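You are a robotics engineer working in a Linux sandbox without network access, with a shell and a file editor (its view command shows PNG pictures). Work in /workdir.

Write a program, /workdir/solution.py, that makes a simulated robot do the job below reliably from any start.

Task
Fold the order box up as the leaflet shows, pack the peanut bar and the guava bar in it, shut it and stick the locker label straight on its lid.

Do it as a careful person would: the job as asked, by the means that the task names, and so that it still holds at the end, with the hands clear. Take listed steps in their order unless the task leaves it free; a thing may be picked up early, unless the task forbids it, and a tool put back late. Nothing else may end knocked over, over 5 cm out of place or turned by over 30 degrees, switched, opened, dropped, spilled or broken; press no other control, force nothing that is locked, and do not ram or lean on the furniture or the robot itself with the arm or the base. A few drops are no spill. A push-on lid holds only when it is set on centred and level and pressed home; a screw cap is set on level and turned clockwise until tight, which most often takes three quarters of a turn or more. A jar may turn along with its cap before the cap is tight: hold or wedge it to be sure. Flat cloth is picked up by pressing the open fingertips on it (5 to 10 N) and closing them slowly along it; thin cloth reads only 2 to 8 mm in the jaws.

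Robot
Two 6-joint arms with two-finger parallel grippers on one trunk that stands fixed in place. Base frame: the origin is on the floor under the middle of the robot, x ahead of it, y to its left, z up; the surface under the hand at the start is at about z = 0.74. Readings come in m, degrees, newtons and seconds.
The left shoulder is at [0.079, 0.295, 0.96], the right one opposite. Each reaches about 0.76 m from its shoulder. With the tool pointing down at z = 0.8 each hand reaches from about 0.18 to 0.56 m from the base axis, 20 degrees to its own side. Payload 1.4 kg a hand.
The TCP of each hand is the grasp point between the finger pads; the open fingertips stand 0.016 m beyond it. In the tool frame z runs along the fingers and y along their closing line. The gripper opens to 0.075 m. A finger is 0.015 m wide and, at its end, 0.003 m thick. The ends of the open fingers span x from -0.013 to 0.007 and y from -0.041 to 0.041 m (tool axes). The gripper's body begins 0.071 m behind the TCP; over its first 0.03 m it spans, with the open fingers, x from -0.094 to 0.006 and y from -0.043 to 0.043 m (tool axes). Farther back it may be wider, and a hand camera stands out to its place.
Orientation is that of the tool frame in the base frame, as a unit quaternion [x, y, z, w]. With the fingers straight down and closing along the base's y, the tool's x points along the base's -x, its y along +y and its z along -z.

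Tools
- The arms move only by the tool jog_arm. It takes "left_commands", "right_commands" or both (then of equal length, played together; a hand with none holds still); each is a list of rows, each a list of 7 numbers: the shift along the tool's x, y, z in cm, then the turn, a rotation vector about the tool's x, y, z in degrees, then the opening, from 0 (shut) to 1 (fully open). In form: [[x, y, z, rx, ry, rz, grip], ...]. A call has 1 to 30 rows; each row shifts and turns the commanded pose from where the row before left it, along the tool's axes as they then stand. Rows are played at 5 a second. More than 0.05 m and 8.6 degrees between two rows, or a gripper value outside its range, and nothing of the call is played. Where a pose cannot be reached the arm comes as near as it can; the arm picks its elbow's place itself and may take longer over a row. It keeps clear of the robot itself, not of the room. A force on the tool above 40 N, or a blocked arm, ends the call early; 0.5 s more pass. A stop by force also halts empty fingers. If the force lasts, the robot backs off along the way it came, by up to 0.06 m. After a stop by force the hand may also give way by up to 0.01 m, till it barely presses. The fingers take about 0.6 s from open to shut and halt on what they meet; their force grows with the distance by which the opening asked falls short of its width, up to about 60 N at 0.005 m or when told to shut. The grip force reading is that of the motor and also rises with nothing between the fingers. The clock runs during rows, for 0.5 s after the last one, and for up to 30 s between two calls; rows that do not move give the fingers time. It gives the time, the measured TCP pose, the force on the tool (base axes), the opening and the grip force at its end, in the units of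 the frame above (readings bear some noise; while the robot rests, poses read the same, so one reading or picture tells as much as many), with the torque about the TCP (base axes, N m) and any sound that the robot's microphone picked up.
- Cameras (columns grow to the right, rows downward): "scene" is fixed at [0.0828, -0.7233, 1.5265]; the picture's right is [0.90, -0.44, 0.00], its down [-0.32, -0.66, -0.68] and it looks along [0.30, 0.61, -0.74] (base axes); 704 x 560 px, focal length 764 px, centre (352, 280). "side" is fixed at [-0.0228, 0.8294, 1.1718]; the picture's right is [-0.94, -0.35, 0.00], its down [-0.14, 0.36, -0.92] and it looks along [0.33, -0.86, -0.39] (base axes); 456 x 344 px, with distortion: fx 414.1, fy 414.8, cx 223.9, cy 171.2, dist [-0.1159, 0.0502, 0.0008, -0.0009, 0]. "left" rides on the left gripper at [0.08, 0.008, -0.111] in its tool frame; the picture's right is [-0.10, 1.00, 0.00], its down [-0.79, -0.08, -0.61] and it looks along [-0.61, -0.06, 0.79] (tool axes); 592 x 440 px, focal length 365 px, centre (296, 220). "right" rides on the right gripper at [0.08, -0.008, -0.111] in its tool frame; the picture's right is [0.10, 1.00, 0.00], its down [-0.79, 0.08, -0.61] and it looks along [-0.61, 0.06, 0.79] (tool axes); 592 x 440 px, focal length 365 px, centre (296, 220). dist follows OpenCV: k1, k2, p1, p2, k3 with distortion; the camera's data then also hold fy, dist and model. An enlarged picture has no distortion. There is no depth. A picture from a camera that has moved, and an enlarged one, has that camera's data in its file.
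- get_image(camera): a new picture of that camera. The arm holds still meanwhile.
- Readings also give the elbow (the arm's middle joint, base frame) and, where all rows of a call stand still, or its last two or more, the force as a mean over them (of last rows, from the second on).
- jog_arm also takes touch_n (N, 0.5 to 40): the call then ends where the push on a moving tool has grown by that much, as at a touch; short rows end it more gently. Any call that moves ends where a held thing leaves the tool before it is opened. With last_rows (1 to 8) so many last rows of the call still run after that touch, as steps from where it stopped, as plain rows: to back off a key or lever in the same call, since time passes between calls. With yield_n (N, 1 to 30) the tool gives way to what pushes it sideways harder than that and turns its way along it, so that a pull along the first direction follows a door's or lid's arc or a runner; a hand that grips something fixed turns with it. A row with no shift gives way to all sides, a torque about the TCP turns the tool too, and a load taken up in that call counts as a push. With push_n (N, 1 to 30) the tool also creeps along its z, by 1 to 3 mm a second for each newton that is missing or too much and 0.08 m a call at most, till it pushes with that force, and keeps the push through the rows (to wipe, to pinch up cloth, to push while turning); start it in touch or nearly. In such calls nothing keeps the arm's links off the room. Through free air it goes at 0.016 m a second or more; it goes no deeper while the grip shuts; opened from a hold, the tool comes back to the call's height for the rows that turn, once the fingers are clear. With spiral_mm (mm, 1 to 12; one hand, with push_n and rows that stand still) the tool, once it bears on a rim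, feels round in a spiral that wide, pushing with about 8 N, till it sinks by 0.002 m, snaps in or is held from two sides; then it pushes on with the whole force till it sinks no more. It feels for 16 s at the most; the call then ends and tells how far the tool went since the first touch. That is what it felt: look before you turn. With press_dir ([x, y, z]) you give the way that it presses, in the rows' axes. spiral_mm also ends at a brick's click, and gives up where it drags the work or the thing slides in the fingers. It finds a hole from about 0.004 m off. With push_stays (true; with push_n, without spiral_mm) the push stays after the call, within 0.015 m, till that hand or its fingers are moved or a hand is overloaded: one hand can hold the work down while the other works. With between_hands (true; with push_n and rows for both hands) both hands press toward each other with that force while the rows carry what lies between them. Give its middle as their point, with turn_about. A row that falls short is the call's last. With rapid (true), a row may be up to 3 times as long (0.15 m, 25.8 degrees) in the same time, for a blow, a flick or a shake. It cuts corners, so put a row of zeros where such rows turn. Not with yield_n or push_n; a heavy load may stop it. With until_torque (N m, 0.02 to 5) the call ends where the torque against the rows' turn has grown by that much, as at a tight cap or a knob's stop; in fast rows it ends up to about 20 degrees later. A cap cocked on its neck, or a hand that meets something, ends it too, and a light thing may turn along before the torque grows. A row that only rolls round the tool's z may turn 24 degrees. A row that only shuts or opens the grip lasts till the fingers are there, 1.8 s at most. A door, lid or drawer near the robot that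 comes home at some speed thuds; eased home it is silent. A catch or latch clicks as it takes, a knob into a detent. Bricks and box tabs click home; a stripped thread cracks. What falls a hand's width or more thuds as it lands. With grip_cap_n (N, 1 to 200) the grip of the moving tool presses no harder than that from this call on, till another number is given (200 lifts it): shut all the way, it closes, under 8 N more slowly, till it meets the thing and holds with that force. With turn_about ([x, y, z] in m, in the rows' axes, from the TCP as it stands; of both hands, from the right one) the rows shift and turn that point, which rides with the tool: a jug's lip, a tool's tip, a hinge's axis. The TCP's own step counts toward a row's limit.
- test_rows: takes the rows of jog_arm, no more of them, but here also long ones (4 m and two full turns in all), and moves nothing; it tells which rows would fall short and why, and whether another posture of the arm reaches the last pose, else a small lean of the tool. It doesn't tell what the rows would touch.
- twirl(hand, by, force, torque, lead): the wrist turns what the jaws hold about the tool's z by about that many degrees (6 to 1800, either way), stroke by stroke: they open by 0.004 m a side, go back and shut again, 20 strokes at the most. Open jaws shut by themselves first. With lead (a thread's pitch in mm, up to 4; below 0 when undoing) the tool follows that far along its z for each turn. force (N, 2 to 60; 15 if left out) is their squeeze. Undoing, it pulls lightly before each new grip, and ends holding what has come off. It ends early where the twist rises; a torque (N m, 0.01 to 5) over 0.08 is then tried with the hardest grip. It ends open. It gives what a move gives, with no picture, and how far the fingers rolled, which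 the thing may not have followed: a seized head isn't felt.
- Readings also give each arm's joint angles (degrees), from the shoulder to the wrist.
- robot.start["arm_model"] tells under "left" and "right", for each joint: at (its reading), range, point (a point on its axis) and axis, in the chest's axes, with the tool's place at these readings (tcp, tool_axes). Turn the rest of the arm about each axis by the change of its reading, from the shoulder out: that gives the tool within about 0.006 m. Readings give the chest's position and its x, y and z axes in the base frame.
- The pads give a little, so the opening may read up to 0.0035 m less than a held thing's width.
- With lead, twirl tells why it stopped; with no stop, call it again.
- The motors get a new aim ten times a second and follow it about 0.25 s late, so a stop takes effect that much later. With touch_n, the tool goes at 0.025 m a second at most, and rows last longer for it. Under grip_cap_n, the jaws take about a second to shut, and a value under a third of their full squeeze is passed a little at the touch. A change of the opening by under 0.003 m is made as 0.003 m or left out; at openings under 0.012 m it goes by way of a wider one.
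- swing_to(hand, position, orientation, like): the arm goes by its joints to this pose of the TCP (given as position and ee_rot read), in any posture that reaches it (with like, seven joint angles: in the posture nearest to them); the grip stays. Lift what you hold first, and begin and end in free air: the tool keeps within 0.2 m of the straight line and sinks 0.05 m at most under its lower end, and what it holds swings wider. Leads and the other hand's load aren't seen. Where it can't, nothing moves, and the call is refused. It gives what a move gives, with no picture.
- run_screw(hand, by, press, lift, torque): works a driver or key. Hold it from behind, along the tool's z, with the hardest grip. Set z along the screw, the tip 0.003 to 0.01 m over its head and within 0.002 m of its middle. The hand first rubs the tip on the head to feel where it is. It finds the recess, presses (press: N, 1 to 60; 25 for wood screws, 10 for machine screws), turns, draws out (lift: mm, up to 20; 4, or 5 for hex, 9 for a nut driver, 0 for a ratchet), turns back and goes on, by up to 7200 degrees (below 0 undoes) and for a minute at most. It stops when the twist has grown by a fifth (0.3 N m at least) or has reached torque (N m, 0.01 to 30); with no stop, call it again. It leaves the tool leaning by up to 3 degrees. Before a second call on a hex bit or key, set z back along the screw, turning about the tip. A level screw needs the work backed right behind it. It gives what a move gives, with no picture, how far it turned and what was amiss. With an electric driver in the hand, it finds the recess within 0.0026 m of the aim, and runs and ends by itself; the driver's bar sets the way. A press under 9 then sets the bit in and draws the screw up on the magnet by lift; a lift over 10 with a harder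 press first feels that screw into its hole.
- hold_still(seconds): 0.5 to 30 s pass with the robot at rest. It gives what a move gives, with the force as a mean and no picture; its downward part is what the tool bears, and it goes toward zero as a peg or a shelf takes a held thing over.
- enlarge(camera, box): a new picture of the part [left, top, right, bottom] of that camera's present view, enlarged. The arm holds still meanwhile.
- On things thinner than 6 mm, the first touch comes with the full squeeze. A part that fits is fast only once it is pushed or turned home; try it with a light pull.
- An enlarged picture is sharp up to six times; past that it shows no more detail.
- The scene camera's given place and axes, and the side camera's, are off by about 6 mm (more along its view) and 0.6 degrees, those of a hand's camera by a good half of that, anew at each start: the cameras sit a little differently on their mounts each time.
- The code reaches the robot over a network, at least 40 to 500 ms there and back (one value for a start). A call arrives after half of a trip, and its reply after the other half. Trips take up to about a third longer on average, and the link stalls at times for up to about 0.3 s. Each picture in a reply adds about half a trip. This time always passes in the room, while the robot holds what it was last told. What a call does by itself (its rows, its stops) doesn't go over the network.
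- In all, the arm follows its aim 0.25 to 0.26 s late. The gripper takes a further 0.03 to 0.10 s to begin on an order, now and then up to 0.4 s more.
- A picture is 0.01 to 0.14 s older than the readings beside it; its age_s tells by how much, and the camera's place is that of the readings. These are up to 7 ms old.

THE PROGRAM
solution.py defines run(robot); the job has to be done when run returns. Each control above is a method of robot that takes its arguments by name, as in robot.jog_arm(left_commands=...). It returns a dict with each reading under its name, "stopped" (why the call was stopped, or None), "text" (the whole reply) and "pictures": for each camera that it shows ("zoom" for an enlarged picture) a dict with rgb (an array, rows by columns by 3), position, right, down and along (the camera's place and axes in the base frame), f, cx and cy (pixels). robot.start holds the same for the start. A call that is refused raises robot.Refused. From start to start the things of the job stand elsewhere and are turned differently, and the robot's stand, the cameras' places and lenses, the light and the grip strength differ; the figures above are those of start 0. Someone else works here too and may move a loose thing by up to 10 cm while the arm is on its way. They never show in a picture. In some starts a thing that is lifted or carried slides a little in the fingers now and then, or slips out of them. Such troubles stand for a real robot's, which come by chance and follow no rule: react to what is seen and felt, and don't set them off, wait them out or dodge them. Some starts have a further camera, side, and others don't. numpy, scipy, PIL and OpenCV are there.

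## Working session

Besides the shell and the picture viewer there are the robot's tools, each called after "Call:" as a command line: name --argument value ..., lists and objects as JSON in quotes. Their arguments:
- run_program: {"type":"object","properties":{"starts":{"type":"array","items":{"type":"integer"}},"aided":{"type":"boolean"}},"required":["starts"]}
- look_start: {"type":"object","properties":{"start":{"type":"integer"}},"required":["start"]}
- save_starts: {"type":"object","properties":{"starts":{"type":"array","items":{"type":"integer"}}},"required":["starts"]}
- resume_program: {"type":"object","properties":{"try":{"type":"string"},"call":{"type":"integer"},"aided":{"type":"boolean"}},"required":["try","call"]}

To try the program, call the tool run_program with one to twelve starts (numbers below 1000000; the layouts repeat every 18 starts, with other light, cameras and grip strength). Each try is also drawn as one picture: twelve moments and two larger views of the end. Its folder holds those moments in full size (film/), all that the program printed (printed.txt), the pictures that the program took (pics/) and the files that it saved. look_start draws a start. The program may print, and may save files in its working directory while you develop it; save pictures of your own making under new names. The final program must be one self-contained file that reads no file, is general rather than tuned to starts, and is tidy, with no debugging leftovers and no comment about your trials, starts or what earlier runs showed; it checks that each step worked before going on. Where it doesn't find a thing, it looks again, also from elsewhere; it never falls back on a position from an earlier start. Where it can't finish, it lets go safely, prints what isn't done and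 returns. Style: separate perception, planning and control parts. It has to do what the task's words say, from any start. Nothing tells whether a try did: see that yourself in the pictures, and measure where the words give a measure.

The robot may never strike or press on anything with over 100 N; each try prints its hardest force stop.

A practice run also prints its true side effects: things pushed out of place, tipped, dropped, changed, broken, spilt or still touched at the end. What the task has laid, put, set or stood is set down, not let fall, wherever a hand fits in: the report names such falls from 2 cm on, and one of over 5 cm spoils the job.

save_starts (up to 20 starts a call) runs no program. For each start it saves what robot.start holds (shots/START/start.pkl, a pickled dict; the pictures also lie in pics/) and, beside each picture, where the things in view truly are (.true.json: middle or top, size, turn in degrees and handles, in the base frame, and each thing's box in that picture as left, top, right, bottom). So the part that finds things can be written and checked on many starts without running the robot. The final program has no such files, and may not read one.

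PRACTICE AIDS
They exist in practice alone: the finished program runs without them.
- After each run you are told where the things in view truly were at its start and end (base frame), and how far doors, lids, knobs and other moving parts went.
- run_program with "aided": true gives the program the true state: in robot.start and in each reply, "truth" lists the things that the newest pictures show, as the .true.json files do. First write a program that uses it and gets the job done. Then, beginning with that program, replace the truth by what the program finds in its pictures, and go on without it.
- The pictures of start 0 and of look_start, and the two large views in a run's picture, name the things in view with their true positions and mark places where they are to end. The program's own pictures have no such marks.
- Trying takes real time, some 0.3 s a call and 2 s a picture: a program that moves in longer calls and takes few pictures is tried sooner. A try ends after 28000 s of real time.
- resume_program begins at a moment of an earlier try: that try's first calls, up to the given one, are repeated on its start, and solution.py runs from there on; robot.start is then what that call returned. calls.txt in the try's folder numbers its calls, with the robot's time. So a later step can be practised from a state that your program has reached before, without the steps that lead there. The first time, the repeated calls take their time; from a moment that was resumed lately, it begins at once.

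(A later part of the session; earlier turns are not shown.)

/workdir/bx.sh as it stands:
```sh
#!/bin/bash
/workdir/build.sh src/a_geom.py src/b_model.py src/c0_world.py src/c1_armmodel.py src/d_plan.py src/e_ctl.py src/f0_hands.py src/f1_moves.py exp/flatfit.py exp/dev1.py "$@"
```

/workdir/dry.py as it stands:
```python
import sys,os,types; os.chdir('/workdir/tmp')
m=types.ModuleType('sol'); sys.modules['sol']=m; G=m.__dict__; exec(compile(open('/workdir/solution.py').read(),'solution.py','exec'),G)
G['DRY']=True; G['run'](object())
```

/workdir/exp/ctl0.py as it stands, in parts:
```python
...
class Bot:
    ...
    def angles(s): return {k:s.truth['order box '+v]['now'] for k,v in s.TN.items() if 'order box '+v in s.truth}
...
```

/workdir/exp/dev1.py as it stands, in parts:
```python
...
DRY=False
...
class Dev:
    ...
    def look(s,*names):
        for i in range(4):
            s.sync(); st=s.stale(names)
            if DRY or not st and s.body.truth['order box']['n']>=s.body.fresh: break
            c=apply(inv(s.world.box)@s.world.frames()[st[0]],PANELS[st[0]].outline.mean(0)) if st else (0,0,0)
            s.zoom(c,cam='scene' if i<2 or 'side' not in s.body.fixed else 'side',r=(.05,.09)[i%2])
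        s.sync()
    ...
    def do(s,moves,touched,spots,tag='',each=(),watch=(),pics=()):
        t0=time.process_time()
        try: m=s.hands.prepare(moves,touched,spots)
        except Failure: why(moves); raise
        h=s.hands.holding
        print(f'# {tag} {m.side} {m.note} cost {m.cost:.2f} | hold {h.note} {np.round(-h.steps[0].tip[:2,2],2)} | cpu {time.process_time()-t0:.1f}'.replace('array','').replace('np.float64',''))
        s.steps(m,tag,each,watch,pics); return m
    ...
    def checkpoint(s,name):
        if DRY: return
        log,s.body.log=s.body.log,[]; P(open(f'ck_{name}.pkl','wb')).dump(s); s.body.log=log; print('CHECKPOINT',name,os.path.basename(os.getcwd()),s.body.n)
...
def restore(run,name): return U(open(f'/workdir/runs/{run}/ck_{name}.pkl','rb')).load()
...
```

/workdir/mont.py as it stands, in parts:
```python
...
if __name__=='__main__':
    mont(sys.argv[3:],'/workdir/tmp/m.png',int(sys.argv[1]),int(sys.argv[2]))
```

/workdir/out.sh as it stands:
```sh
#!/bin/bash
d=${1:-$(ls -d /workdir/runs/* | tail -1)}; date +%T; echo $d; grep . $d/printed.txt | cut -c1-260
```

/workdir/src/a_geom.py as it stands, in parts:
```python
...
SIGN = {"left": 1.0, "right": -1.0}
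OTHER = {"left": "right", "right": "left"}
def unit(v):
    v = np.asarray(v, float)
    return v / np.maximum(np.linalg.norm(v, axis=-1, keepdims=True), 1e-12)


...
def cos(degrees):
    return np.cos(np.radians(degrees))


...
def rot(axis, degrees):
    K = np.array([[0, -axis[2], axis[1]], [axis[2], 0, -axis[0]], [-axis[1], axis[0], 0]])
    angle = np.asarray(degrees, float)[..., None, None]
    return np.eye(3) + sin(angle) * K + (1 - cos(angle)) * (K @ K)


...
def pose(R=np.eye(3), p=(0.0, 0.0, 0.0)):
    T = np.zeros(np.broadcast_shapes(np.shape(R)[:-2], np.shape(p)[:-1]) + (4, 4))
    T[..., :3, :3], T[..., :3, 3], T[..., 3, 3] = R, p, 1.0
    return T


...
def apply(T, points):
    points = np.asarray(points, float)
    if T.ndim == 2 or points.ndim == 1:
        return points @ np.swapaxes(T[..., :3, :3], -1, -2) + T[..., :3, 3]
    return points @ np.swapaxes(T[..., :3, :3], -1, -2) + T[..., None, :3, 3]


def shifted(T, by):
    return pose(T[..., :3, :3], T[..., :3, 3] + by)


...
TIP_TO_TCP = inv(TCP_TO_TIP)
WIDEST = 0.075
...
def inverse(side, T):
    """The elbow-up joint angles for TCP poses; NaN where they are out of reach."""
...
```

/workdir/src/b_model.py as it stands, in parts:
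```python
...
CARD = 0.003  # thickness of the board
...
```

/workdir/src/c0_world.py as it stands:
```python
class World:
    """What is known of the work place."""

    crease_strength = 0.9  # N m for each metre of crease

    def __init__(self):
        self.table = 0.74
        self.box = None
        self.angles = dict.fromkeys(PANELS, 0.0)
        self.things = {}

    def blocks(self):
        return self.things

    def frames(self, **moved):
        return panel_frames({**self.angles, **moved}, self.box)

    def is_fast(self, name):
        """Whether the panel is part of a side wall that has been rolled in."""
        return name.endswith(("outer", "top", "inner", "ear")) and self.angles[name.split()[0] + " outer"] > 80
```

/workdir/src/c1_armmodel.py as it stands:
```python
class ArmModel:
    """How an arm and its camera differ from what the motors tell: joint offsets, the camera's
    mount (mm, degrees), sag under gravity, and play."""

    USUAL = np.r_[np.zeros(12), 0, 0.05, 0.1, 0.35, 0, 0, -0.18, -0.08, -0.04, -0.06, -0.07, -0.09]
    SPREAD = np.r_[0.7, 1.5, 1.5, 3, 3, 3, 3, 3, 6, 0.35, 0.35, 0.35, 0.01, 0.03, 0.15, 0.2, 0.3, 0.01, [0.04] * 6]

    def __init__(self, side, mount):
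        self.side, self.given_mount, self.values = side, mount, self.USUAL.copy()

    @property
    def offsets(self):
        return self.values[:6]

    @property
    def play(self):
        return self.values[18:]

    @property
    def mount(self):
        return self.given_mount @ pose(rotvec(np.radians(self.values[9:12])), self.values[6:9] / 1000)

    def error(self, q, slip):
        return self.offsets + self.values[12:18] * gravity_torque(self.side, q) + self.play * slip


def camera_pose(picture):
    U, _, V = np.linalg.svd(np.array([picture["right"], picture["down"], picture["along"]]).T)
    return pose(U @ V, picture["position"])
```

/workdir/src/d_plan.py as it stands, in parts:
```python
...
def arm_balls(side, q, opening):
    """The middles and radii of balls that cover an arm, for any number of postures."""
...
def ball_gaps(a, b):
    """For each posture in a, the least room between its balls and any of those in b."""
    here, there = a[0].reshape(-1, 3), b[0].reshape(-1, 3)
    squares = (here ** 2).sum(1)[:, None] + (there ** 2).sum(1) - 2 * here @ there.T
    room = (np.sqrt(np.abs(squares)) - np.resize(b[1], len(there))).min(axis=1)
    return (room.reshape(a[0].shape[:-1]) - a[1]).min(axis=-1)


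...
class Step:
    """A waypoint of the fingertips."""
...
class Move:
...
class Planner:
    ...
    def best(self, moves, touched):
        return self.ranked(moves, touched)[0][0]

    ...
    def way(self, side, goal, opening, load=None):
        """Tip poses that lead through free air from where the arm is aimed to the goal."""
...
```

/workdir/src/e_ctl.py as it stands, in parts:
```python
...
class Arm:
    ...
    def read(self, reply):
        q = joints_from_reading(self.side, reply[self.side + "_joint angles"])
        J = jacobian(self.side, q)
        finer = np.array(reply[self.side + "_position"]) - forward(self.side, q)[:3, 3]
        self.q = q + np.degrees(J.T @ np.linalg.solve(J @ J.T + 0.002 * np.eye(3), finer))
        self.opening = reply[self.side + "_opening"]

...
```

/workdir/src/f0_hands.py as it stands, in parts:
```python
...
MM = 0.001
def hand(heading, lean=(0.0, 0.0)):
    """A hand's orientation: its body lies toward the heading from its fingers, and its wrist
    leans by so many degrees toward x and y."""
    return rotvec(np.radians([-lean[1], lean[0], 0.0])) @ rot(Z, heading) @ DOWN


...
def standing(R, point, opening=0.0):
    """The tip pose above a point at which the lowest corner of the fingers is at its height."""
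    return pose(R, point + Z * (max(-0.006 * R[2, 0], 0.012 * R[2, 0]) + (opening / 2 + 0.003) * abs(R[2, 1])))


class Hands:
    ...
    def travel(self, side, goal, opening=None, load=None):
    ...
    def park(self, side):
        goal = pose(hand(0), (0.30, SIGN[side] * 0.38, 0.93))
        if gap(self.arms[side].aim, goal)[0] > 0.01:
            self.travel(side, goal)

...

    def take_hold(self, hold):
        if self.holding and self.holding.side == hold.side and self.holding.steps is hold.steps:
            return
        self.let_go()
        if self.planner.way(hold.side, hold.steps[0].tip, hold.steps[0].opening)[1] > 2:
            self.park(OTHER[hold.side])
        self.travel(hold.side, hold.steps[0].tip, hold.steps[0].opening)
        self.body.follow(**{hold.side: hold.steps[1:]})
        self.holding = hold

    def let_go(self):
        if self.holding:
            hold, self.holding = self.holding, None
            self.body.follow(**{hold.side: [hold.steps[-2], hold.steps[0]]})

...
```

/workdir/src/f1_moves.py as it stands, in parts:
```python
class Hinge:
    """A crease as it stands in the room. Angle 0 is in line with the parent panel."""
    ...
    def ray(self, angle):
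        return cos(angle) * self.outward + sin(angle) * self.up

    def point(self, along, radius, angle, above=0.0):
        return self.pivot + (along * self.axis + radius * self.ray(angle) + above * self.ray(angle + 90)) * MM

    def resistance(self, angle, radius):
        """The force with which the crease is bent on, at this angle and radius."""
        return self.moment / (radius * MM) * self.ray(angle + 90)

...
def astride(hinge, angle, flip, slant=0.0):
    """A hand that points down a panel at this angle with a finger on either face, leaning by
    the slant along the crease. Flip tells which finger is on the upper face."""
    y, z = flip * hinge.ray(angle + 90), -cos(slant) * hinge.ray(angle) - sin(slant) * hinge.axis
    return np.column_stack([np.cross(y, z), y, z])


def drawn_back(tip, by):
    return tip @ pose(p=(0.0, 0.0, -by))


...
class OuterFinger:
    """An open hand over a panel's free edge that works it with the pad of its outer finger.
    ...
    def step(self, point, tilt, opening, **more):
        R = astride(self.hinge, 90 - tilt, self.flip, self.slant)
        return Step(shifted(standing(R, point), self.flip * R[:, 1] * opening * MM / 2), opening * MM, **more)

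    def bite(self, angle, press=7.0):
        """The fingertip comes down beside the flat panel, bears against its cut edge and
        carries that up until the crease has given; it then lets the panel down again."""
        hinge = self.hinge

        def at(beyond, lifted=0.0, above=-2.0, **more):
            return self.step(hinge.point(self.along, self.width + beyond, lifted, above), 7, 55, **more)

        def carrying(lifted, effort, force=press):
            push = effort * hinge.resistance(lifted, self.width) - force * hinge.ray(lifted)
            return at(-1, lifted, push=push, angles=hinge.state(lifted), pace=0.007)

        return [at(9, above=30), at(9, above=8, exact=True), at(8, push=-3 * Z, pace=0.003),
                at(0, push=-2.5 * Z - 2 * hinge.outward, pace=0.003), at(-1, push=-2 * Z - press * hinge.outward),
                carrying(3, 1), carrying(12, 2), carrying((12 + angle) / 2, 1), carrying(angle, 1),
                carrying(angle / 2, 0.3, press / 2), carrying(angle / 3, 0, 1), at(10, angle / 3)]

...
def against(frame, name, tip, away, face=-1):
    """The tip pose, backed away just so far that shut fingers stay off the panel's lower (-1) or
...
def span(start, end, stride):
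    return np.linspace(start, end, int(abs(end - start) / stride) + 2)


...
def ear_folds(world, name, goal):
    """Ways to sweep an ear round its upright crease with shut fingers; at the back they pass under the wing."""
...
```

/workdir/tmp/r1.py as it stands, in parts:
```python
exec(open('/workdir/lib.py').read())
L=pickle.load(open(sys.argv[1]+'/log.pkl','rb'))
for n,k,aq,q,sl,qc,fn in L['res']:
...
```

```bash
cd /workdir && ./out.sh
```

```text
07:04:00
/workdir/runs/038_start4
# S2 left (30, 15) cost 2.24 | hold (10, -190, 1.5, 0) [-0.   -0.34] | cpu 0.2
63 180s S23 box 355,1,-1.0 front=81 back=30 | l 236,42,57 e-3,-1,-4 w[ 1.1 -0.2 0.3]
64 183s S25 box 355,1,-1.0 TILT6 front=81 back=64 lid=7 ro=2 rt=2 ri=2 | l 134,41,175 e-0,-2,2 w[-0.7 0.4 -0.1]
66 198s S29 box 355,1,-1.0 front=82 back=138 lid=12 tuck=2 rbe=-4 | l -96,40,112 e1,-2,2 w[-0.6 0.6 -0.7]
67 203s S214 box 355,1,-0.9 front=81 back=80 lid=1 tuck=2 lbe=-1 rbe=-1 | l 136,97,181 e3,-0,6 w[-0.2 -0.8 -0.5]
CHECKPOINT S2 038_start4 67
# left front ear left (-120, 0, 35, 0, (1.82)) cost 2.35 | hold (10, -190, 1.5, 0) [-0.   -0.34] | cpu 0.2
70 214s left front ear3 box 355,1,-0.7 front=82 back=80 lid=1? tuck=2? lfe=20 lbe=-1 rbe=-1 | l -43,137,14 e1,-1,-1 w[0.3 0.7 2.4]
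71 215s left front ear5 box 355,1,-1.0 front=83 back=80 lid=1? tuck=2? lfe=60 lbe=-1 rbe=-1 | l -17,118,14 e0,-3,0 w[0.3 0. 1.3]
74 228s left front ear9 box 355,1,-0.7 front=80 back=80 lid=1? tuck=2? lfe=150 lbe=-1 rbe=-1 | l -24,53,12 e1,-5,-1 w[-0.9 0.4 1. ]
75 233s left front ear14 box 355,1,-0.7 front=76 back=80 lid=1? tuck=2? lfe=89 lbe=-1 rbe=-1 | l -11,154,49 e1,-2,0 w[0.3 0.2 0. ]
# left back ear left (-30, 0.6, 48, 12, (0.34)) cost 3.43 | hold (10, -190, 1.5, 0) [-0.   -0.34] | cpu 0.1
78 242s left back ear3 box 355,1,-1.0 front=76 back=80 lid=1? tuck=2? lfe=89 lbe=20 rbe=-1 | l 50,136,16 e-0,-1,2 w[-0.5 -0.6 -0.3]
79 244s left back ear5 box 355,1,-1.0 front=76 back=73 lid=1? tuck=2? lfe=89 lbe=63 rbe=-1 | l 7,112,14 e-6,-0,-1 w[ 1.3 -2.3 -0.5]
82 257s left back ear9 box 356,1,-0.7 front=75 back=60 lid=1? tuck=2? lfe=89 lbe=139 rbe=-1 | l 23,45,14 e-1,-6,1 w[1.3 1. 0.7]
83 262s left back ear14 box 356,1,-0.7 front=76 back=60 lid=1? tuck=2? lfe=80 lbe=82 rbe=-1 | l 10,142,49 e2,-2,-0 w[-0. 0.8 0.5]
# right front ear right (-60, 0, 35, 0, (1.5)) cost 1.56 | hold (0, 100, 1.5, 90) [-0.17  0.  ] | cpu 0.2
89 277s right front ear3 box 356,1,-0.7 front=76 back=60 lid=1? tuck=2? lfe=80 lbe=82 rfe=11 rbe=-1? | r -49,-133,20 e3,1,2 w[ 0.9 1.2 -0.8]
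90 279s right front ear5 box 356,1,-0.7 front=82 back=60 lid=1? tuck=2? lfe=80 lbe=82 rfe=48 rbe=-1 | r -23,-116,18 e-2,1,1 w[ 0.9 1.2 -0.4]
93 292s right front ear9 box 356,1,-0.7 front=78 back=60 lid=1? tuck=2? lfe=80 lbe=82 rfe=150 rbe=-1 | r -28,-53,17 e0,0,2 w[-1. 0.6 -0.9]
94 297s right front ear14 box 356,1,-0.7 front=78 back=60 lid=1? tuck=2? lfe=80 lbe=82 rfe=89 rbe=-1 | r -14,-151,54 e3,1,3 w[ 0.1 1.1 -1.3]
# right back ear right (60, 0.6, 48, 12, (1.11)) cost 2.29 | hold (0, 100, 1.5, 90) [-0.17  0.  ] | cpu 0.1
97 306s right back ear3 box 356,1,-1.0 front=78 back=69 lid=1? tuck=2? lfe=80 lbe=82 rfe=89 rbe=1 | r 47,-136,19 e-3,1,4 w[-0.6 1. -0.7]
98 308s right back ear5 box 356,1,-0.7 front=78 back=69 lid=1? tuck=2? lfe=80 lbe=82 rfe=89 rbe=1 | r 16,-112,20 e-2,3,6 w[ 0. 1.1 -1.5]
101 321s right back ear9 box 356,1,-0.6 front=78 back=69 lid=1? tuck=2? lfe=80 lbe=82 rfe=89 rbe=1 | r 36,-52,18 e6,2,4 w[ 0.6 0.6 -1.4]
102 326s right back ear14 box 356,1,-0.7 front=78 back=66 lid=1? tuck=2? lfe=80 lbe=82 rfe=89 rbe=1 | r 15,-144,53 e2,1,4 w[-0.2 1. -1.7]
CHECKPOINT ears 038_start4 102
```

```bash
cd /workdir
cat >> src/f1_moves.py <<'E'


def side_lifts(world, side):
    hinge = Hinge(world, side + " outer")
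    moves = []
    for flip, slant in product((1, -1), (-15, 0, 15)):
        steps = OuterFinger(hinge, 121.8, 0.0, flip, slant).bite(45, 6.0)
        moves.append(Move(side, steps + [replace(steps[-1], tip=shifted(steps[-1].tip, 0.03 * Z))], (slant / 20) ** 2, (flip, slant)))
    return moves


def side_rolls(world, side):
    """Ways to stand an outer wall up with shut fingers and to roll its inner wall over with one of
    them, while the other comes down behind the outer wall; at last they pinch the two together."""
    outer, top, inner = (side + part for part in (" outer", " top", " inner"))
    hinge, moves = Hinge(world, outer), []
    for flip, ahead, along in product((1, -1), (0, 12, 24), (-10, 0)):
        def facing(tilt):
            return astride(hinge, 90 - tilt, flip, -SIGN[side] * ahead)

        def rising(angle, clear=0.0):
            away = -hinge.ray(angle + 90)
            tip = pose(facing(np.interp(angle, [15, 90], [45, 20])), hinge.point(SIGN[side] * along, 104, angle))
            tip = against(world.frames(**{outer: angle})[inner], inner, tip, unit(away + hinge.outward))[0]
            return Step(shifted(tip, clear * hinge.outward), 0.0, hinge.resistance(angle, 110) * (not clear), {outer: angle}, 0.012)

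        def rolling(bent, backing, **more):
            state = {outer: 90.0, top: bent / 2, inner: bent / 2}
            frame, R = world.frames(**state)[inner], facing(np.interp(bent, [0, 90, 150], [20, 12, 0]))
            pad = apply(frame, [along * MM, SIGN[side] * 0.198, -CARD / 2]) + 0.003 * max(cos(bent), 0) * hinge.outward
            opening = max(0.0, backing * MM - (pad - hinge.pivot) @ hinge.outward)
            return Step(standing(R, pad - flip * R[:, 1] * opening / 2), opening,
                        hinge.moment / 0.043 * frame[:3, 2] * (bent < 130), state, **more)

        start = max(world.angles[outer], 14)
        first = rising(start, 0.025)
        steps = [Step(shifted(first.tip, 0.03 * Z)), first] + [rising(angle) for angle in span(start, 92, 20)]
        steps += [rolling(*stage) for stage in ((30, -10), (60, 5), (90, 20), (115, 18), (135, 6), (160, 2), (180, 1.5))]
        pinch = replace(steps[-1], opening=0.0, dwell=1.0)
        steps += [pinch, replace(steps[-1], opening=0.035), replace(steps[-1], tip=drawn_back(pinch.tip, 0.06), opening=0.035)]
        moves.append(Move(side, steps, (ahead / 40) ** 2, (flip, ahead, along)))
    return moves
E
cat > exp/e18.py <<'E'
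def main(robot):
    global D
    d=D=restore('038_start4','ears'); w=d.world; H=d.hands
    k='left'; W=[k+' outer',k+' top',k+' inner']
    d.do(side_lifts(w,k),W,[(0,v,1.5,0) for v in (-30,-50)],'lift',each=(6,8),watch=W); d.checkpoint('lift')
    d.do(side_rolls(w,k),W+[k+' front ear',k+' back ear'],[(0,v,1.5,0) for v in (-30,-50,-125)],'roll',each=range(2,17),watch=W+['back'],pics=(-8,-5,-3))
    d.checkpoint('roll')
E
./bx.sh exp/e18.py; python3 dry.py | grep -v "^[0-9]"
```

```text
# lift left (-1, 0) cost 0.04 | hold (0, -30, 1.5, 0) [-0.   -0.17] | cpu 0.7
# roll left (-1, 12, 0) cost 0.25 | hold (0, -125, 1.5, 0) [-0.   -0.34] | cpu 0.4
```

Call:
resume_program --try "038_start4" --call 102 --aided true

```text
start 4: the program ran to its end; ended at 335 s after 3 calls; force stops 0; side effects: none; picture: runs/039_start4/film.png
truly, at the start (base frame, m): order box middle [0.365, 0.065, 0.741], turned -96.0 degrees; peanut bar middle [0.58, 0.353, 0.748], turned 123.0 degrees; order box inside top [0.369, 0.064, 0.743], turned -96.0 degrees; guava bar middle [0.319, 0.309, 0.748], turned 105.0 degrees; locker label middle [0.524, -0.265, 0.815], turned -123.0 degrees; order box right front ear middle [0.269, -0.04, 0.741], turned to -0.0 degrees (shut 90.0, open 0.0); order box right outer wall middle [0.352, -0.057, 0.741], turned to -0.0 degrees (shut 90.0, open 0.0); order box right wall top middle [0.348, -0.089, 0.741], turned to 0.0 degrees (shut 90.0, open 0.0); order box right inner wall middle [0.345, -0.121, 0.741], turned to 0.0 degrees (shut 90.0, open 0.0); order box front wall middle [0.281, 0.074, 0.741], turned to 0.0 degrees (shut 90.0, open 0.0); order box left front ear middle [0.294, 0.188, 0.741], turned to -0.0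 degrees (shut 90.0, open 0.0); order box left inner wall middle [0.386, 0.25, 0.741], turned to 0.0 degrees (shut 90.0, open 0.0); order box left wall top middle [0.382, 0.219, 0.741], turned to 0.0 degrees (shut 90.0, open 0.0); order box left outer wall middle [0.379, 0.186, 0.741], turned to -0.0 degrees (shut 90.0, open 0.0); order box right back ear middle [0.436, -0.059, 0.741], turned to 0.0 degrees (shut 90.0, open 0.0); order box back wall middle [0.45, 0.055, 0.741], turned to -0.0 degrees (shut 90.0, open 0.0)
truly, at the end (base frame, m): order box middle [0.356, 0.001, 0.741], turned -91.0 degrees; peanut bar middle [0.58, 0.353, 0.748], turned 123.0 degrees; order box inside top [0.36, 0.001, 0.743], turned -91.0 degrees; guava bar middle [0.319, 0.309, 0.748], turned 105.0 degrees; locker label middle [0.524, -0.265, 0.815], turned -123.0 degrees; order box left front ear middle [0.319, 0.096, 0.774], turned to 79.6 degrees (shut 90.0, open 0.0); order box right front ear middle [0.317, -0.089, 0.774], turned to 89.3 degrees (shut 90.0, open 0.0); order box left back ear middle [0.402, 0.094, 0.777], turned to 82.2 degrees (shut 90.0, open 0.0); order box left outer wall middle [0.357, 0.123, 0.742], turned to 0.0 degrees (shut 90.0, open 0.0); order box right outer wall middle [0.354, -0.122, 0.742], turned to 0.0 degrees (shut 90.0, open 0.0); order box front wall middle [0.293, 0.002, 0.77], turned to 78.3 degrees (shut 90.0, open 0.0); order box left inner wall middle [0.358, 0.187, 0.742], turned to -0.0 degrees (shut 90.0, open 0.0); order box right back ear middle [0.422, -0.115, 0.767], turned to 1.0 degrees (shut 90.0, open 0.0); order box right wall top middle [0.354, -0.154, 0.742], turned to -0.1 degrees (shut 90.0, open 0.0); order box left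 lid wing middle [0.459, 0.103, 0.846], turned to 0.0 degrees (shut 90.0, open 0.0); order box back wall middle [0.424, 0.0, 0.768], turned to 66.1 degrees (shut 90.0, open 0.0)
truly, parts that move: order box right front ear turns from 90 (shut) to 0 (open) degrees: -0 at the start, -0.8 to 150.1 on the way, 89.3 at the end; order box right outer wall turns from 90 (shut) to 0 (open) degrees: -0 at the start, -0 to 2.3 on the way, 0 at the end; order box right wall top turns from 90 (shut) to 0 (open) degrees: 0 at the start, -0.1 to 1.8 on the way, -0.1 at the end; order box right inner wall turns from 90 (shut) to 0 (open) degrees: 0 at the start, 0 to 1.8 on the way, 0.1 at the end; order box front wall turns from 90 (shut) to 0 (open) degrees: 0 at the start, 0 to 82.9 on the way, 78.3 at the end; order box left front ear turns from 90 (shut) to 0 (open) degrees: -0 at the start, -0.8 to 149.7 on the way, 79.6 at the end; order box left inner wall turns from 90 (shut) to 0 (open) degrees: 0 at the start, 0 to 0 on the way, -0 at the end; order box left wall top turns from 90 (shut) to 0 (open) degrees: 0 at the start, 0 to 0 on the way, 0 at the end
```

```bash
cd /workdir && ./out.sh | sed 's/lid=1? tuck=2? //; s/rfe=89 rbe=1//'
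```

```text
07:08:52
/workdir/runs/039_start4
  >> 104 right hand out of reach, approached as far as the arm can: row 18 (row 18: the arm would meet the other arm; short by 0.012 m and 1.0 degrees)
  why 40 left (-1, -15) step 2 [-15.  24.  41.   8.  -3. -16.] shelf 10 68
  why 37 left (-1, 0) step 8 [-20.  26.  14.  47.  -7. -19.] shelf 5 101
  why 17 left (-1, 15) step 8 [-18.  40.  -4.  67. -11. -15.] shelf 4 117
EXC Failure('a move ended early: out of reach') [('main', 1293), ('do', 1231), ('prepare', 795), ('take_hold', 783), ('travel', 750), ('follow', 664), ('_play', 685)]
```

```bash
cd /workdir && python3 - <<'E'
p='src/f0_hands.py'; s=open(p).read()
s=s.replace("""        if self.planner.way(hold.side, hold.steps[0].tip, hold.steps[0].opening)[1] > 2:
            self.park(OTHER[hold.side])
""","""        self.make_room(hold)
""")
s=s.replace("""    def take_hold(self""",'''    def make_room(self, move):
        """Parks the other arm if the move would come near it."""
        other = self.arms[OTHER[move.side]]
        q = inverse(move.side, np.array([step.tip for step in move.steps]) @ TIP_TO_TCP)
        q = np.vstack([np.linspace(self.arms[move.side].true_joints, q[0], 5)[1:], q])
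        if ball_gaps(arm_balls(move.side, q, np.full(len(q), WIDEST)),
                     arm_balls(other.side, other.true_joints, other.opening)).min() < 0.06:
            self.park(other.side)

    def take_hold(self''')
open(p,'w').write(s)
E
./bx.sh exp/e18.py; python3 dry.py | grep -v "^[0-9]"
```

```text
# lift left (-1, 0) cost 0.04 | hold (0, -30, 1.5, 0) [-0.   -0.17] | cpu 0.2
# roll left (-1, 12, 0) cost 0.25 | hold (0, -125, 1.5, 0) [-0.   -0.34] | cpu 0.4
```

Call:
resume_program --try "038_start4" --call 102 --aided true

```text
start 4: the program ran to its end; ended at 392 s after 36 calls; force stops 0; side effects: ob box right side is still touched; picture: runs/040_start4/film.png
truly, at the start (base frame, m): order box middle [0.365, 0.065, 0.741], turned -96.0 degrees; peanut bar middle [0.58, 0.353, 0.748], turned 123.0 degrees; order box inside top [0.369, 0.064, 0.743], turned -96.0 degrees; guava bar middle [0.319, 0.309, 0.748], turned 105.0 degrees; locker label middle [0.524, -0.265, 0.815], turned -123.0 degrees; order box right front ear middle [0.269, -0.04, 0.741], turned to -0.0 degrees (shut 90.0, open 0.0); order box right outer wall middle [0.352, -0.057, 0.741], turned to -0.0 degrees (shut 90.0, open 0.0); order box right wall top middle [0.348, -0.089, 0.741], turned to 0.0 degrees (shut 90.0, open 0.0); order box right inner wall middle [0.345, -0.121, 0.741], turned to 0.0 degrees (shut 90.0, open 0.0); order box front wall middle [0.281, 0.074, 0.741], turned to 0.0 degrees (shut 90.0, open 0.0); order box left front ear middle [0.294, 0.188, 0.741], turned to -0.0 degrees (shut 90.0, open 0.0); order box left inner wall middle [0.386, 0.25, 0.741], turned to 0.0 degrees (shut 90.0, open 0.0); order box left wall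 top middle [0.382, 0.219, 0.741], turned to 0.0 degrees (shut 90.0, open 0.0); order box left outer wall middle [0.379, 0.186, 0.741], turned to -0.0 degrees (shut 90.0, open 0.0); order box right back ear middle [0.436, -0.059, 0.741], turned to 0.0 degrees (shut 90.0, open 0.0); order box back wall middle [0.45, 0.055, 0.741], turned to -0.0 degrees (shut 90.0, open 0.0)
truly, at the end (base frame, m): order box middle [0.356, 0.001, 0.741], turned -91.0 degrees; peanut bar middle [0.58, 0.353, 0.748], turned 123.0 degrees; order box inside top [0.36, 0.001, 0.743], turned -91.0 degrees; guava bar middle [0.319, 0.309, 0.748], turned 105.0 degrees; locker label middle [0.524, -0.265, 0.815], turned -123.0 degrees; order box right outer wall middle [0.354, -0.122, 0.741], turned to -0.0 degrees (shut 90.0, open 0.0); order box right wall top middle [0.354, -0.154, 0.741], turned to 0.4 degrees (shut 90.0, open 0.0); order box right front ear middle [0.317, -0.089, 0.774], turned to 89.3 degrees (shut 90.0, open 0.0); order box right inner wall middle [0.353, -0.186, 0.742], turned to 0.1 degrees (shut 90.0, open 0.0); order box left front ear middle [0.319, 0.095, 0.774], turned to 80.4 degrees (shut 90.0, open 0.0); order box right back ear middle [0.422, -0.115, 0.767], turned to 1.0 degrees (shut 90.0, open 0.0); order box left back ear middle [0.403, 0.094, 0.777], turned to 82.0 degrees (shut 90.0, open 0.0); order box left outer wall middle [0.357, 0.123, 0.742], turned to 0.9 degrees (shut 90.0, open 0.0); order box left wall top middle [0.357, 0.156, 0.742], turned to -0.1 degrees (shut 90.0, open 0.0); order box front wall middle [0.293, 0.002, 0.77], turned to 78.3 degrees (shut 90.0, open 0.0); order box left lid wing middle [0.462, 0.103, 0.844], turned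 to 0.0 degrees (shut 90.0, open 0.0)
truly, parts that move: order box right front ear turns from 90 (shut) to 0 (open) degrees: -0 at the start, -0 to 89.3 on the way, 89.3 at the end; order box right outer wall turns from 90 (shut) to 0 (open) degrees: -0 at the start, -0 to -0 on the way, -0 at the end; order box right wall top turns from 90 (shut) to 0 (open) degrees: 0 at the start, -0.1 to 0.4 on the way, 0.4 at the end; order box right inner wall turns from 90 (shut) to 0 (open) degrees: 0 at the start, 0 to 0.1 on the way, 0.1 at the end; order box front wall turns from 90 (shut) to 0 (open) degrees: 0 at the start, 0 to 78.8 on the way, 78.3 at the end; order box left front ear turns from 90 (shut) to 0 (open) degrees: -0 at the start, -0 to 80.5 on the way, 80.4 at the end; order box left inner wall turns from 90 (shut) to 0 (open) degrees: 0 at the start, 0 to 7.2 on the way, 0.1 at the end; order box left wall top turns from 90 (shut) to 0 (open) degrees: 0 at the start, -0.1 to 7.7 on the way, -0.1 at the end
```

```bash
cd /workdir && ./out.sh | sed 's/lid=1? tuck=2? //; s/rfe=89 rbe=1//'
```

```text
07:10:52
/workdir/runs/040_start4
# lift left (-1, 0) cost 0.04 | hold (0, -30, 1.5, 0) [-0.   -0.17] | cpu 0.1
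109 347s lift6 box 356,1,-0.8 front=78 back=66 tuck=1? lfe=80 lbe=82 lo=5 lt=8 li=7  | l -1,181,29 e-2,-3,2 w[ 0.2 -6.1 -0.7] o54.5
110 350s lift8 box 356,1,-0.8 front=78 back=66 tuck=1? lfe=80 lbe=82  | l 3,129,86 e3,-24,-2 w[-0.1 0.4 0.1] o54.1
111 354s lift12 box 356,1,-0.8 front=78 back=66 tuck=1? lfe=80 lbe=82  | l 0,188,67 e0,-6,1 w[ 0.1 1.3 -0.2] o54.1
CHECKPOINT lift 040_start4 111
# roll left (-1, 12, 0) cost 0.25 | hold (0, -125, 1.5, 0) [-0.   -0.34] | cpu 0.2
116 366s roll2 box 356,1,-1.0 front=78 back=66 tuck=1? lfe=80 lbe=82  | l -0,204,17 e1,-4,3 w[-0.1 0.9 1.1]
117 368s roll3 box 356,1,-1.0 front=78 back=66 tuck=1? lfe=80 lbe=82  | l 3,186,57 e3,-6,6 w[-0.5 0.5 0.1]
118 370s roll4 box 356,1,-1.0 front=78 back=66 tuck=1? lfe=80 lbe=82  | l 2,158,85 e2,-7,5 w[-0.5 1.2 0.1]
119 371s roll5 box 356,1,-1.0 front=78 back=66 tuck=1? lfe=80 lbe=82  | l 0,123,102 e1,-8,4 w[-0.2 0.9 0.3]
120 373s roll6 box 356,1,-1.0 front=78 back=66 tuck=1? lfe=80 lbe=82  | l 0,87,107 e0,-8,2 w[-0. 0.7 0.4]
121 374s roll7 box 356,1,-0.9 front=78 back=66 tuck=1? lfe=80 lbe=82  | l -2,70,102 e-2,-9,1 w[-0.1 0.3 0.4] o8.0
122 376s roll8 box 356,1,-0.7 front=78 back=66 tuck=1? lfe=80 lbe=82  | l -5,74,77 e-5,-3,-5 w[0.2 0.4 0.8] o40.7
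124 377s roll9 box 356,1,-0.7 front=78 back=66 tuck=1? lfe=80 lbe=82  | l -7,84,53 e-7,5,-7 w[0. 0.2 0.5] o64.4
125 379s roll10 box 356,1,-0.7 front=78 back=66 tuck=1? lfe=80 lbe=82  | l -7,88,38 e-7,7,-6 w[0.2 0.4 0. ] o61.4
126 380s roll11 box 356,1,-0.7 front=78 back=66 tuck=1? lfe=80 lbe=82  | l -1,76,33 e-1,-2,-0 w[0.2 0.4 0.3] o41.2
128 381s roll12 box 356,1,-0.7 front=78 back=66 tuck=1? lfe=79 lbe=82  | l -1,82,23 e-1,-1,-1 w[0. 0.2 0.7] o23.5
129 383s roll13 box 356,1,-0.7 front=79 back=66 tuck=1? lfe=76 lbe=79  | l -1,89,21 e-1,-1,2 w[ 0.4 -0.7 -1.4] o9.0
132 386s roll14 box 356,1,-0.7 front=78 back=64 tuck=1? lfe=80 lbe=84  | l -1,90,21 e-0,1,2 w[ 0.3 -0.9 -1.6]
133 388s roll15 box 356,1,-0.7 front=78 back=64 tuck=1? lfe=80 lbe=82  | l 1,89,19 e1,-1,-0 w[-0.5 -0.2 0.3] o35.0
138 390s roll16 box 356,1,-0.7 front=78 back=64 tuck=1? lfe=80 lbe=82  | l -11,88,80 e2,-2,2 w[-0.4 -0.2 -0.5] o35.0
CHECKPOINT roll 040_start4 138
```

```bash
cd /workdir && sed -i 's/bite(45, 6.0)/bite(40, 3.5)/; s/carrying(12, 2)/carrying(12, 1.3)/' src/f1_moves.py && cat > exp/e18.py <<'E'
def main(robot):
    global D
    d=D=restore('040_start4','lift'); w=d.world; H=d.hands
    k='left'; W=[k+' outer',k+' top',k+' inner']
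    d.do(side_lifts(w,k),W,[(0,v,1.5,0) for v in (-30,-50)],'lift',each=(6,8),watch=W); d.checkpoint('lift')
    if w.angles[W[0]]<5 and not DRY: return
    d.do(side_rolls(w,k),W+[k+' front ear',k+' back ear'],[(0,v,1.5,0) for v in (-30,-50,-125)],'roll',each=(3,)+tuple(range(6,17)),watch=W+['back'],pics=(-8,-5,-3))
    d.checkpoint('roll')
E
./bx.sh exp/e18.py; python3 dry.py | grep -v "^[0-9]"
```

```text
# lift left (-1, 0) cost -0.30 | hold (0, -30, 1.5, 0) [-0.   -0.17] | cpu 0.1
# roll left (-1, 12, 0) cost 0.25 | hold (0, -125, 1.5, 0) [-0.   -0.34] | cpu 0.3
```

Call:
resume_program --try "040_start4" --call 111 --aided true

```text
start 4: the program ran to its end; ended at 400 s after 27 calls; force stops 0; side effects: ob box right side is still touched; ob box left side is still touched; ob box left inner is still touched; picture: runs/041_start4/film.png
truly, at the start (base frame, m): order box middle [0.365, 0.065, 0.741], turned -96.0 degrees; peanut bar middle [0.58, 0.353, 0.748], turned 123.0 degrees; order box inside top [0.369, 0.064, 0.743], turned -96.0 degrees; guava bar middle [0.319, 0.309, 0.748], turned 105.0 degrees; locker label middle [0.524, -0.265, 0.815], turned -123.0 degrees; order box right front ear middle [0.269, -0.04, 0.741], turned to -0.0 degrees (shut 90.0, open 0.0); order box right outer wall middle [0.352, -0.057, 0.741], turned to -0.0 degrees (shut 90.0, open 0.0); order box right wall top middle [0.348, -0.089, 0.741], turned to 0.0 degrees (shut 90.0, open 0.0); order box right inner wall middle [0.345, -0.121, 0.741], turned to 0.0 degrees (shut 90.0, open 0.0); order box front wall middle [0.281, 0.074, 0.741], turned to 0.0 degrees (shut 90.0, open 0.0); order box left front ear middle [0.294, 0.188, 0.741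], turned to -0.0 degrees (shut 90.0, open 0.0); order box left inner wall middle [0.386, 0.25, 0.741], turned to 0.0 degrees (shut 90.0, open 0.0); order box left wall top middle [0.382, 0.219, 0.741], turned to 0.0 degrees (shut 90.0, open 0.0); order box left outer wall middle [0.379, 0.186, 0.741], turned to -0.0 degrees (shut 90.0, open 0.0); order box right back ear middle [0.436, -0.059, 0.741], turned to 0.0 degrees (shut 90.0, open 0.0); order box back wall middle [0.45, 0.055, 0.741], turned to -0.0 degrees (shut 90.0, open 0.0)
truly, at the end (base frame, m): order box middle [0.356, 0.001, 0.741], turned -91.0 degrees; peanut bar middle [0.58, 0.353, 0.748], turned 123.0 degrees; order box inside top [0.36, 0.001, 0.743], turned -91.0 degrees; guava bar middle [0.319, 0.309, 0.748], turned 105.0 degrees; locker label middle [0.524, -0.265, 0.815], turned -123.0 degrees; order box left wall top middle [0.357, 0.093, 0.803], turned to 16.5 degrees (shut 90.0, open 0.0); order box left inner wall middle [0.356, 0.07, 0.788], turned to 112.4 degrees (shut 90.0, open 0.0); order box right outer wall middle [0.354, -0.122, 0.741], turned to -0.0 degrees (shut 90.0, open 0.0); order box right wall top middle [0.354, -0.154, 0.742], turned to 0.4 degrees (shut 90.0, open 0.0); order box left outer wall middle [0.357, 0.094, 0.771], turned to 89.7 degrees (shut 90.0, open 0.0); order box left front ear middle [0.316, 0.091, 0.775], turned to 89.6 degrees (shut 90.0, open 0.0); order box left back ear middle [0.402, 0.09, 0.777], turned to 89.4 degrees (shut 90.0, open 0.0); order box right inner wall middle [0.353, -0.186, 0.742], turned to 0.1 degrees (shut 90.0, open 0.0); order box right front ear middle [0.314, -0.089, 0.775], turned to 89.2 degrees (shut 90.0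, open 0.0); order box right back ear middle [0.422, -0.115, 0.767], turned to 1.0 degrees (shut 90.0, open 0.0); order box front wall middle [0.291, 0.002, 0.769], turned to 73.8 degrees (shut 90.0, open 0.0)
truly, parts that move: order box right front ear turns from 90 (shut) to 0 (open) degrees: -0 at the start, -0 to 89.3 on the way, 89.2 at the end; order box right outer wall turns from 90 (shut) to 0 (open) degrees: -0 at the start, -0 to 2.2 on the way, -0 at the end; order box right wall top turns from 90 (shut) to 0 (open) degrees: 0 at the start, -0.1 to 0.4 on the way, 0.4 at the end; order box right inner wall turns from 90 (shut) to 0 (open) degrees: 0 at the start, 0 to 0.1 on the way, 0.1 at the end; order box front wall turns from 90 (shut) to 0 (open) degrees: 0 at the start, 0 to 78.3 on the way, 73.8 at the end; order box left front ear turns from 90 (shut) to 0 (open) degrees: -0 at the start, -0 to 124.3 on the way, 89.6 at the end; order box left inner wall turns from 90 (shut) to 0 (open) degrees: 0 at the start, 0 to 113.7 on the way, 112.4 at the end; order box left wall top turns from 90 (shut) to 0 (open) degrees: 0 at the start, -0.1 to 55.5 on the way, 16.5 at the end
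```

```bash
cd /workdir && ./out.sh | sed 's/ tuck=1?//; s/rfe=89 rbe=1//'
```

```text
07:13:22
/workdir/runs/041_start4
# lift left (-1, 0) cost -0.30 | hold (0, -30, 1.5, 0) [-0.   -0.17] | cpu 0.1
115 361s lift6 box 356,1,-0.9 front=78 back=66 lfe=80 lbe=82 lo=8 lt=5 li=5  | l -3,183,28 e-3,-1,1 w[ 0. -3.9 0.2] o54.3
116 364s lift8 box 356,1,-0.9 front=78 back=66 lfe=80 lbe=82 lo=29 lt=11 li=10  | l -3,157,78 e-2,-2,-2 w[ 0.1 -3. -0.1] o54.1
117 368s lift12 box 356,1,-0.9 front=78 back=66 lfe=80 lbe=82 lo=11 lt=1 li=1  | l 1,192,62 e1,-2,0 w[-0.1 0. 0. ] o54.1
CHECKPOINT lift 041_start4 117
# roll left (-1, 12, 0) cost 0.25 | hold (0, -125, 1.5, 0) [-0.01 -0.34] | cpu 0.2
122 381s roll3 box 356,1,-1.0 front=78 back=66 lfe=80 lbe=82 lo=27 lt=8 li=7  | l 4,189,55 e4,-1,3 w[-0.4 -0.7 0. ]
123 384s roll6 box 356,1,-1.0 TILT2 front=79 back=66 lfe=89 lbe=88 lo=87 lt=6 li=6  ro=2 | l 1,88,106 e1,-5,2 w[-0.4 0.1 0.4]
124 385s roll7 box 356,1,-1.0 TILT2 front=78 back=66 lfe=108 lbe=99 lo=94 lt=12 li=10  ro=2 | l 1,76,101 e1,-3,0 w[-0.1 -1.6 -0.7] o8.5
125 386s roll8 box 356,1,-1.0 front=77 back=67 lfe=124 lbe=107 lo=96 lt=34 li=14  | l 1,76,83 e1,-1,1 w[-0. -1.4 -2.4] o40.7
127 388s roll9 box 356,1,-1.0 front=76 back=67 lfe=115 lbe=110 lo=95 lt=55 li=26  | l 2,76,62 e2,-4,2 w[ 0. 0.7 -2.7] o64.4
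128 389s roll10 box 356,1,-0.9 front=76 back=66 lfe=117 lbe=108 lo=96 lt=41 li=65  | l 1,77,50 e1,-3,5 w[ 0.8 0.7 -5.4] o61.6
129 391s roll11 box 356,1,-0.9 front=75 back=66 lfe=112 lbe=104 lo=95 lt=36 li=75  | l 2,67,49 e2,-11,15 w[ 2. -0.1 -8. ] o41.2
131 392s roll12 box 356,1,-0.9 front=74 back=65 lfe=91 lbe=91 lo=90 lt=15 li=113  | l 2,76,46 e2,-7,23 w[ 3.1 -1.3 -13.7] o28.3
132 393s roll13 box 356,1,-0.7 front=74 back=65 lfe=90 lbe=89 lo=90 lt=16 li=113  | l 2,77,46 e2,-13,27 w[ 3.7 -1.5 -16. ] o27.6
135 396s roll14 box 356,1,-0.7 front=74 back=66 lfe=90 lbe=89 lo=90 lt=16 li=112  | l 2,77,46 e2,-13,27 w[ 3.6 -1.4 -15.9] o27.6
  >> 136 left hand out of reach, approached as far as the arm can: row 1 (row 1: the arm can't take that pose from this posture; short by 0.0 m and 3.0 degrees)
EXC Failure('a move ended early: out of reach') [('main', 1303), ('do', 1243), ('steps', 1248), ('lead', 811), ('follow', 664), ('_play', 685)]
```

```bash
cd /workdir && cat mont.py | head -20; cat > v.py <<'E'
# montage of the tagged pictures of the last run (or given dir); optional tag filter
import sys,glob,pickle; sys.path.insert(0,'/workdir')
import cv2,numpy as np
d=sorted(glob.glob('/workdir/runs/*'))[-1]; a=sys.argv[1:]
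if a and a[0][0].isdigit(): d=glob.glob('/workdir/runs/'+a.pop(0)+'*')[0]
L=[p for p in pickle.load(open(d+'/log.pkl','rb'))['log'] if p['tag'] and (not a or any(x in p['tag'] for x in a))]
n=min(3,len(L)) if len(L)!=4 else 2; W=min(700,1400//n); H=W*3//4; o=np.zeros((H*-(-len(L)//n),W*n,3),np.uint8)
for i,p in enumerate(L):
    im=p['rgb'][...,::-1]; f=min(W/im.shape[1],H/im.shape[0]); im=cv2.resize(im,None,fx=f,fy=f,interpolation=cv2.INTER_AREA)[:H,:W].copy(); cv2.putText(im,p['tag'],(4,16),0,.5,(0,255,255),1)
    o[i//n*H:i//n*H+im.shape[0],i%n*W:i%n*W+im.shape[1]]=im
cv2.imwrite('/workdir/tmp/m.png',o)
E
python3 v.py
```

```text
import sys,cv2,numpy as np,glob
def mont(ims,out,cols=3,w=520,labels=None):
    o=[]
    for i,im in enumerate(ims):
        if isinstance(im,str): lab=im.split('/')[-1]; im=cv2.imread(im)
        else: lab=str(i)
        if labels: lab=labels[i]
        h=int(w*0.795); s=min(w/im.shape[1],h/im.shape[0]); r=cv2.resize(im,None,fx=s,fy=s,interpolation=cv2.INTER_AREA)
        c=np.zeros((h,w,3),np.uint8); c[:r.shape[0],:r.shape[1]]=r[:h,:w]
        cv2.putText(c,lab,(4,14),0,0.45,(0,0,0),3); cv2.putText(c,lab,(4,14),0,0.45,(0,255,255),1); o.append(c)
    while len(o)%cols: o.append(o[0]*0)
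    cv2.imwrite(out,np.vstack([np.hstack(o[i:i+cols]) for i in range(0,len(o),cols)]))
if __name__=='__main__':
    mont(sys.argv[3:],'/workdir/tmp/m.png',int(sys.argv[1]),int(sys.argv[2]))
```

View /workdir/tmp/m.png

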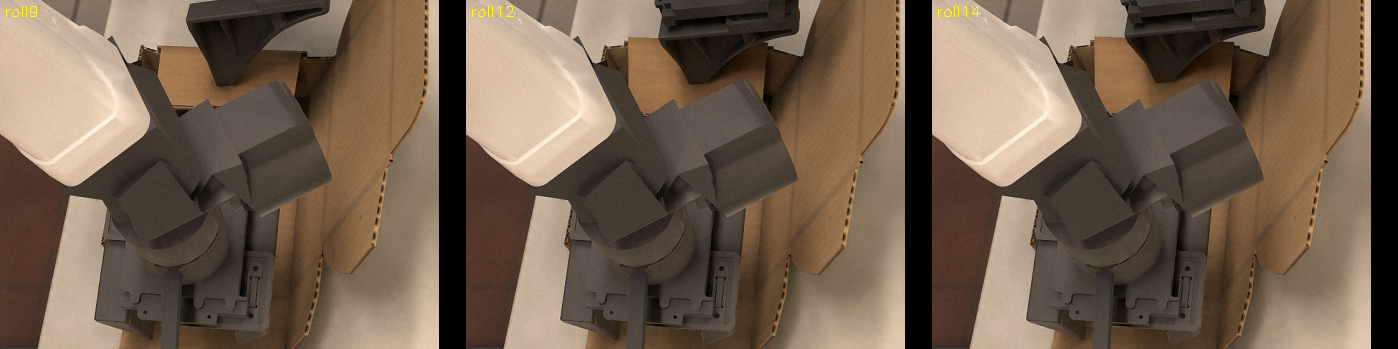

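```bash
cd /workdir
cat >> src/f1_moves.py <<'E'


def ear_holds(world, side):
    """Ways to hold both walls upright with one hand: a fingertip comes down on the top edge of
    either ear, and the two draw the ears together as they press them down."""
    def marks(**moved):
        frames = world.frames(**moved)
        return np.array([apply(frames["%s %s ear" % (side, wall)], [u, SIGN[side] * 0.134, 0])
                         for wall, u in (("front", -0.102), ("back", 0.102))])

    def bridging(points, turn, lean, **more):
        across = points[1] - points[0]
        R = rot(Z, np.degrees(np.arctan2(across[1], across[0])) + turn) @ hand(0, (lean, 0))
        return Step(pose(R, points.mean(axis=0) + 0.002 * R[:, 0]), min(np.linalg.norm(across[:2]) - 0.003, WIDEST), **more)

    now, upright, options = marks(), marks(front=91.0, back=91.0), []
    for turn, lean in product((90, -90), (-10, 0, 10)):
        first = bridging(now, turn, lean, pace=0.003)
        steps = [replace(first, tip=shifted(first.tip, 0.035 * Z)), replace(first, tip=shifted(first.tip, 0.01 * Z), exact=True),
                 replace(first, push=-3 * Z), bridging(upright, turn, lean, push=-5 * Z, pace=0.002),
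                 bridging(upright, turn, lean, push=-15 * Z, angles={"front": 91.0, "back": 91.0})]
        options.append(Move(side, steps, (lean / 15) ** 2, "ears"))
    return options
E
cat > exp/e18.py <<'E'
def main(robot):
    global D
    d=D=restore('041_start4','lift'); w=d.world; H=d.hands
    k='left'; W=[k+' outer',k+' top',k+' inner']; n='right back ear'; E=[n,'right front ear']
    d.do(ear_folds(w,n,140),[n,'back'],[(0,50,1.5,0),(0,50,1.5)],n,each=(5,9),watch=[n,'back']); H.let_go(); H.park('left'); d.look(*E); d.checkpoint('ears')
    m=H.planner.best(ear_holds(w,'right'),E); H.travel('right',m.steps[0].tip,m.steps[0].opening); d.steps(m,'hold',True,E,(2,4)); H.holding=m; d.checkpoint('hold')
    m=H.planner.best(side_rolls(w,k),W+[k+' front ear',k+' back ear']); print(m.note,m.cost); H.travel(k,m.steps[0].tip,0.)
    d.steps(m,'roll',(6,8,9,10,11,12,13,14),W+['back'],(-8,-3))
    d.checkpoint('roll')
E
./bx.sh exp/e18.py; python3 dry.py | grep -v "^[0-9]"
```

```text
# right back ear right (60, 0.6, 48, 12, (1.2)) cost 2.77 | hold (0, 50, 1.5, 0) [0.01 0.34] | cpu 0.5
(-1, 24, -10) 2.0330439781734255
```

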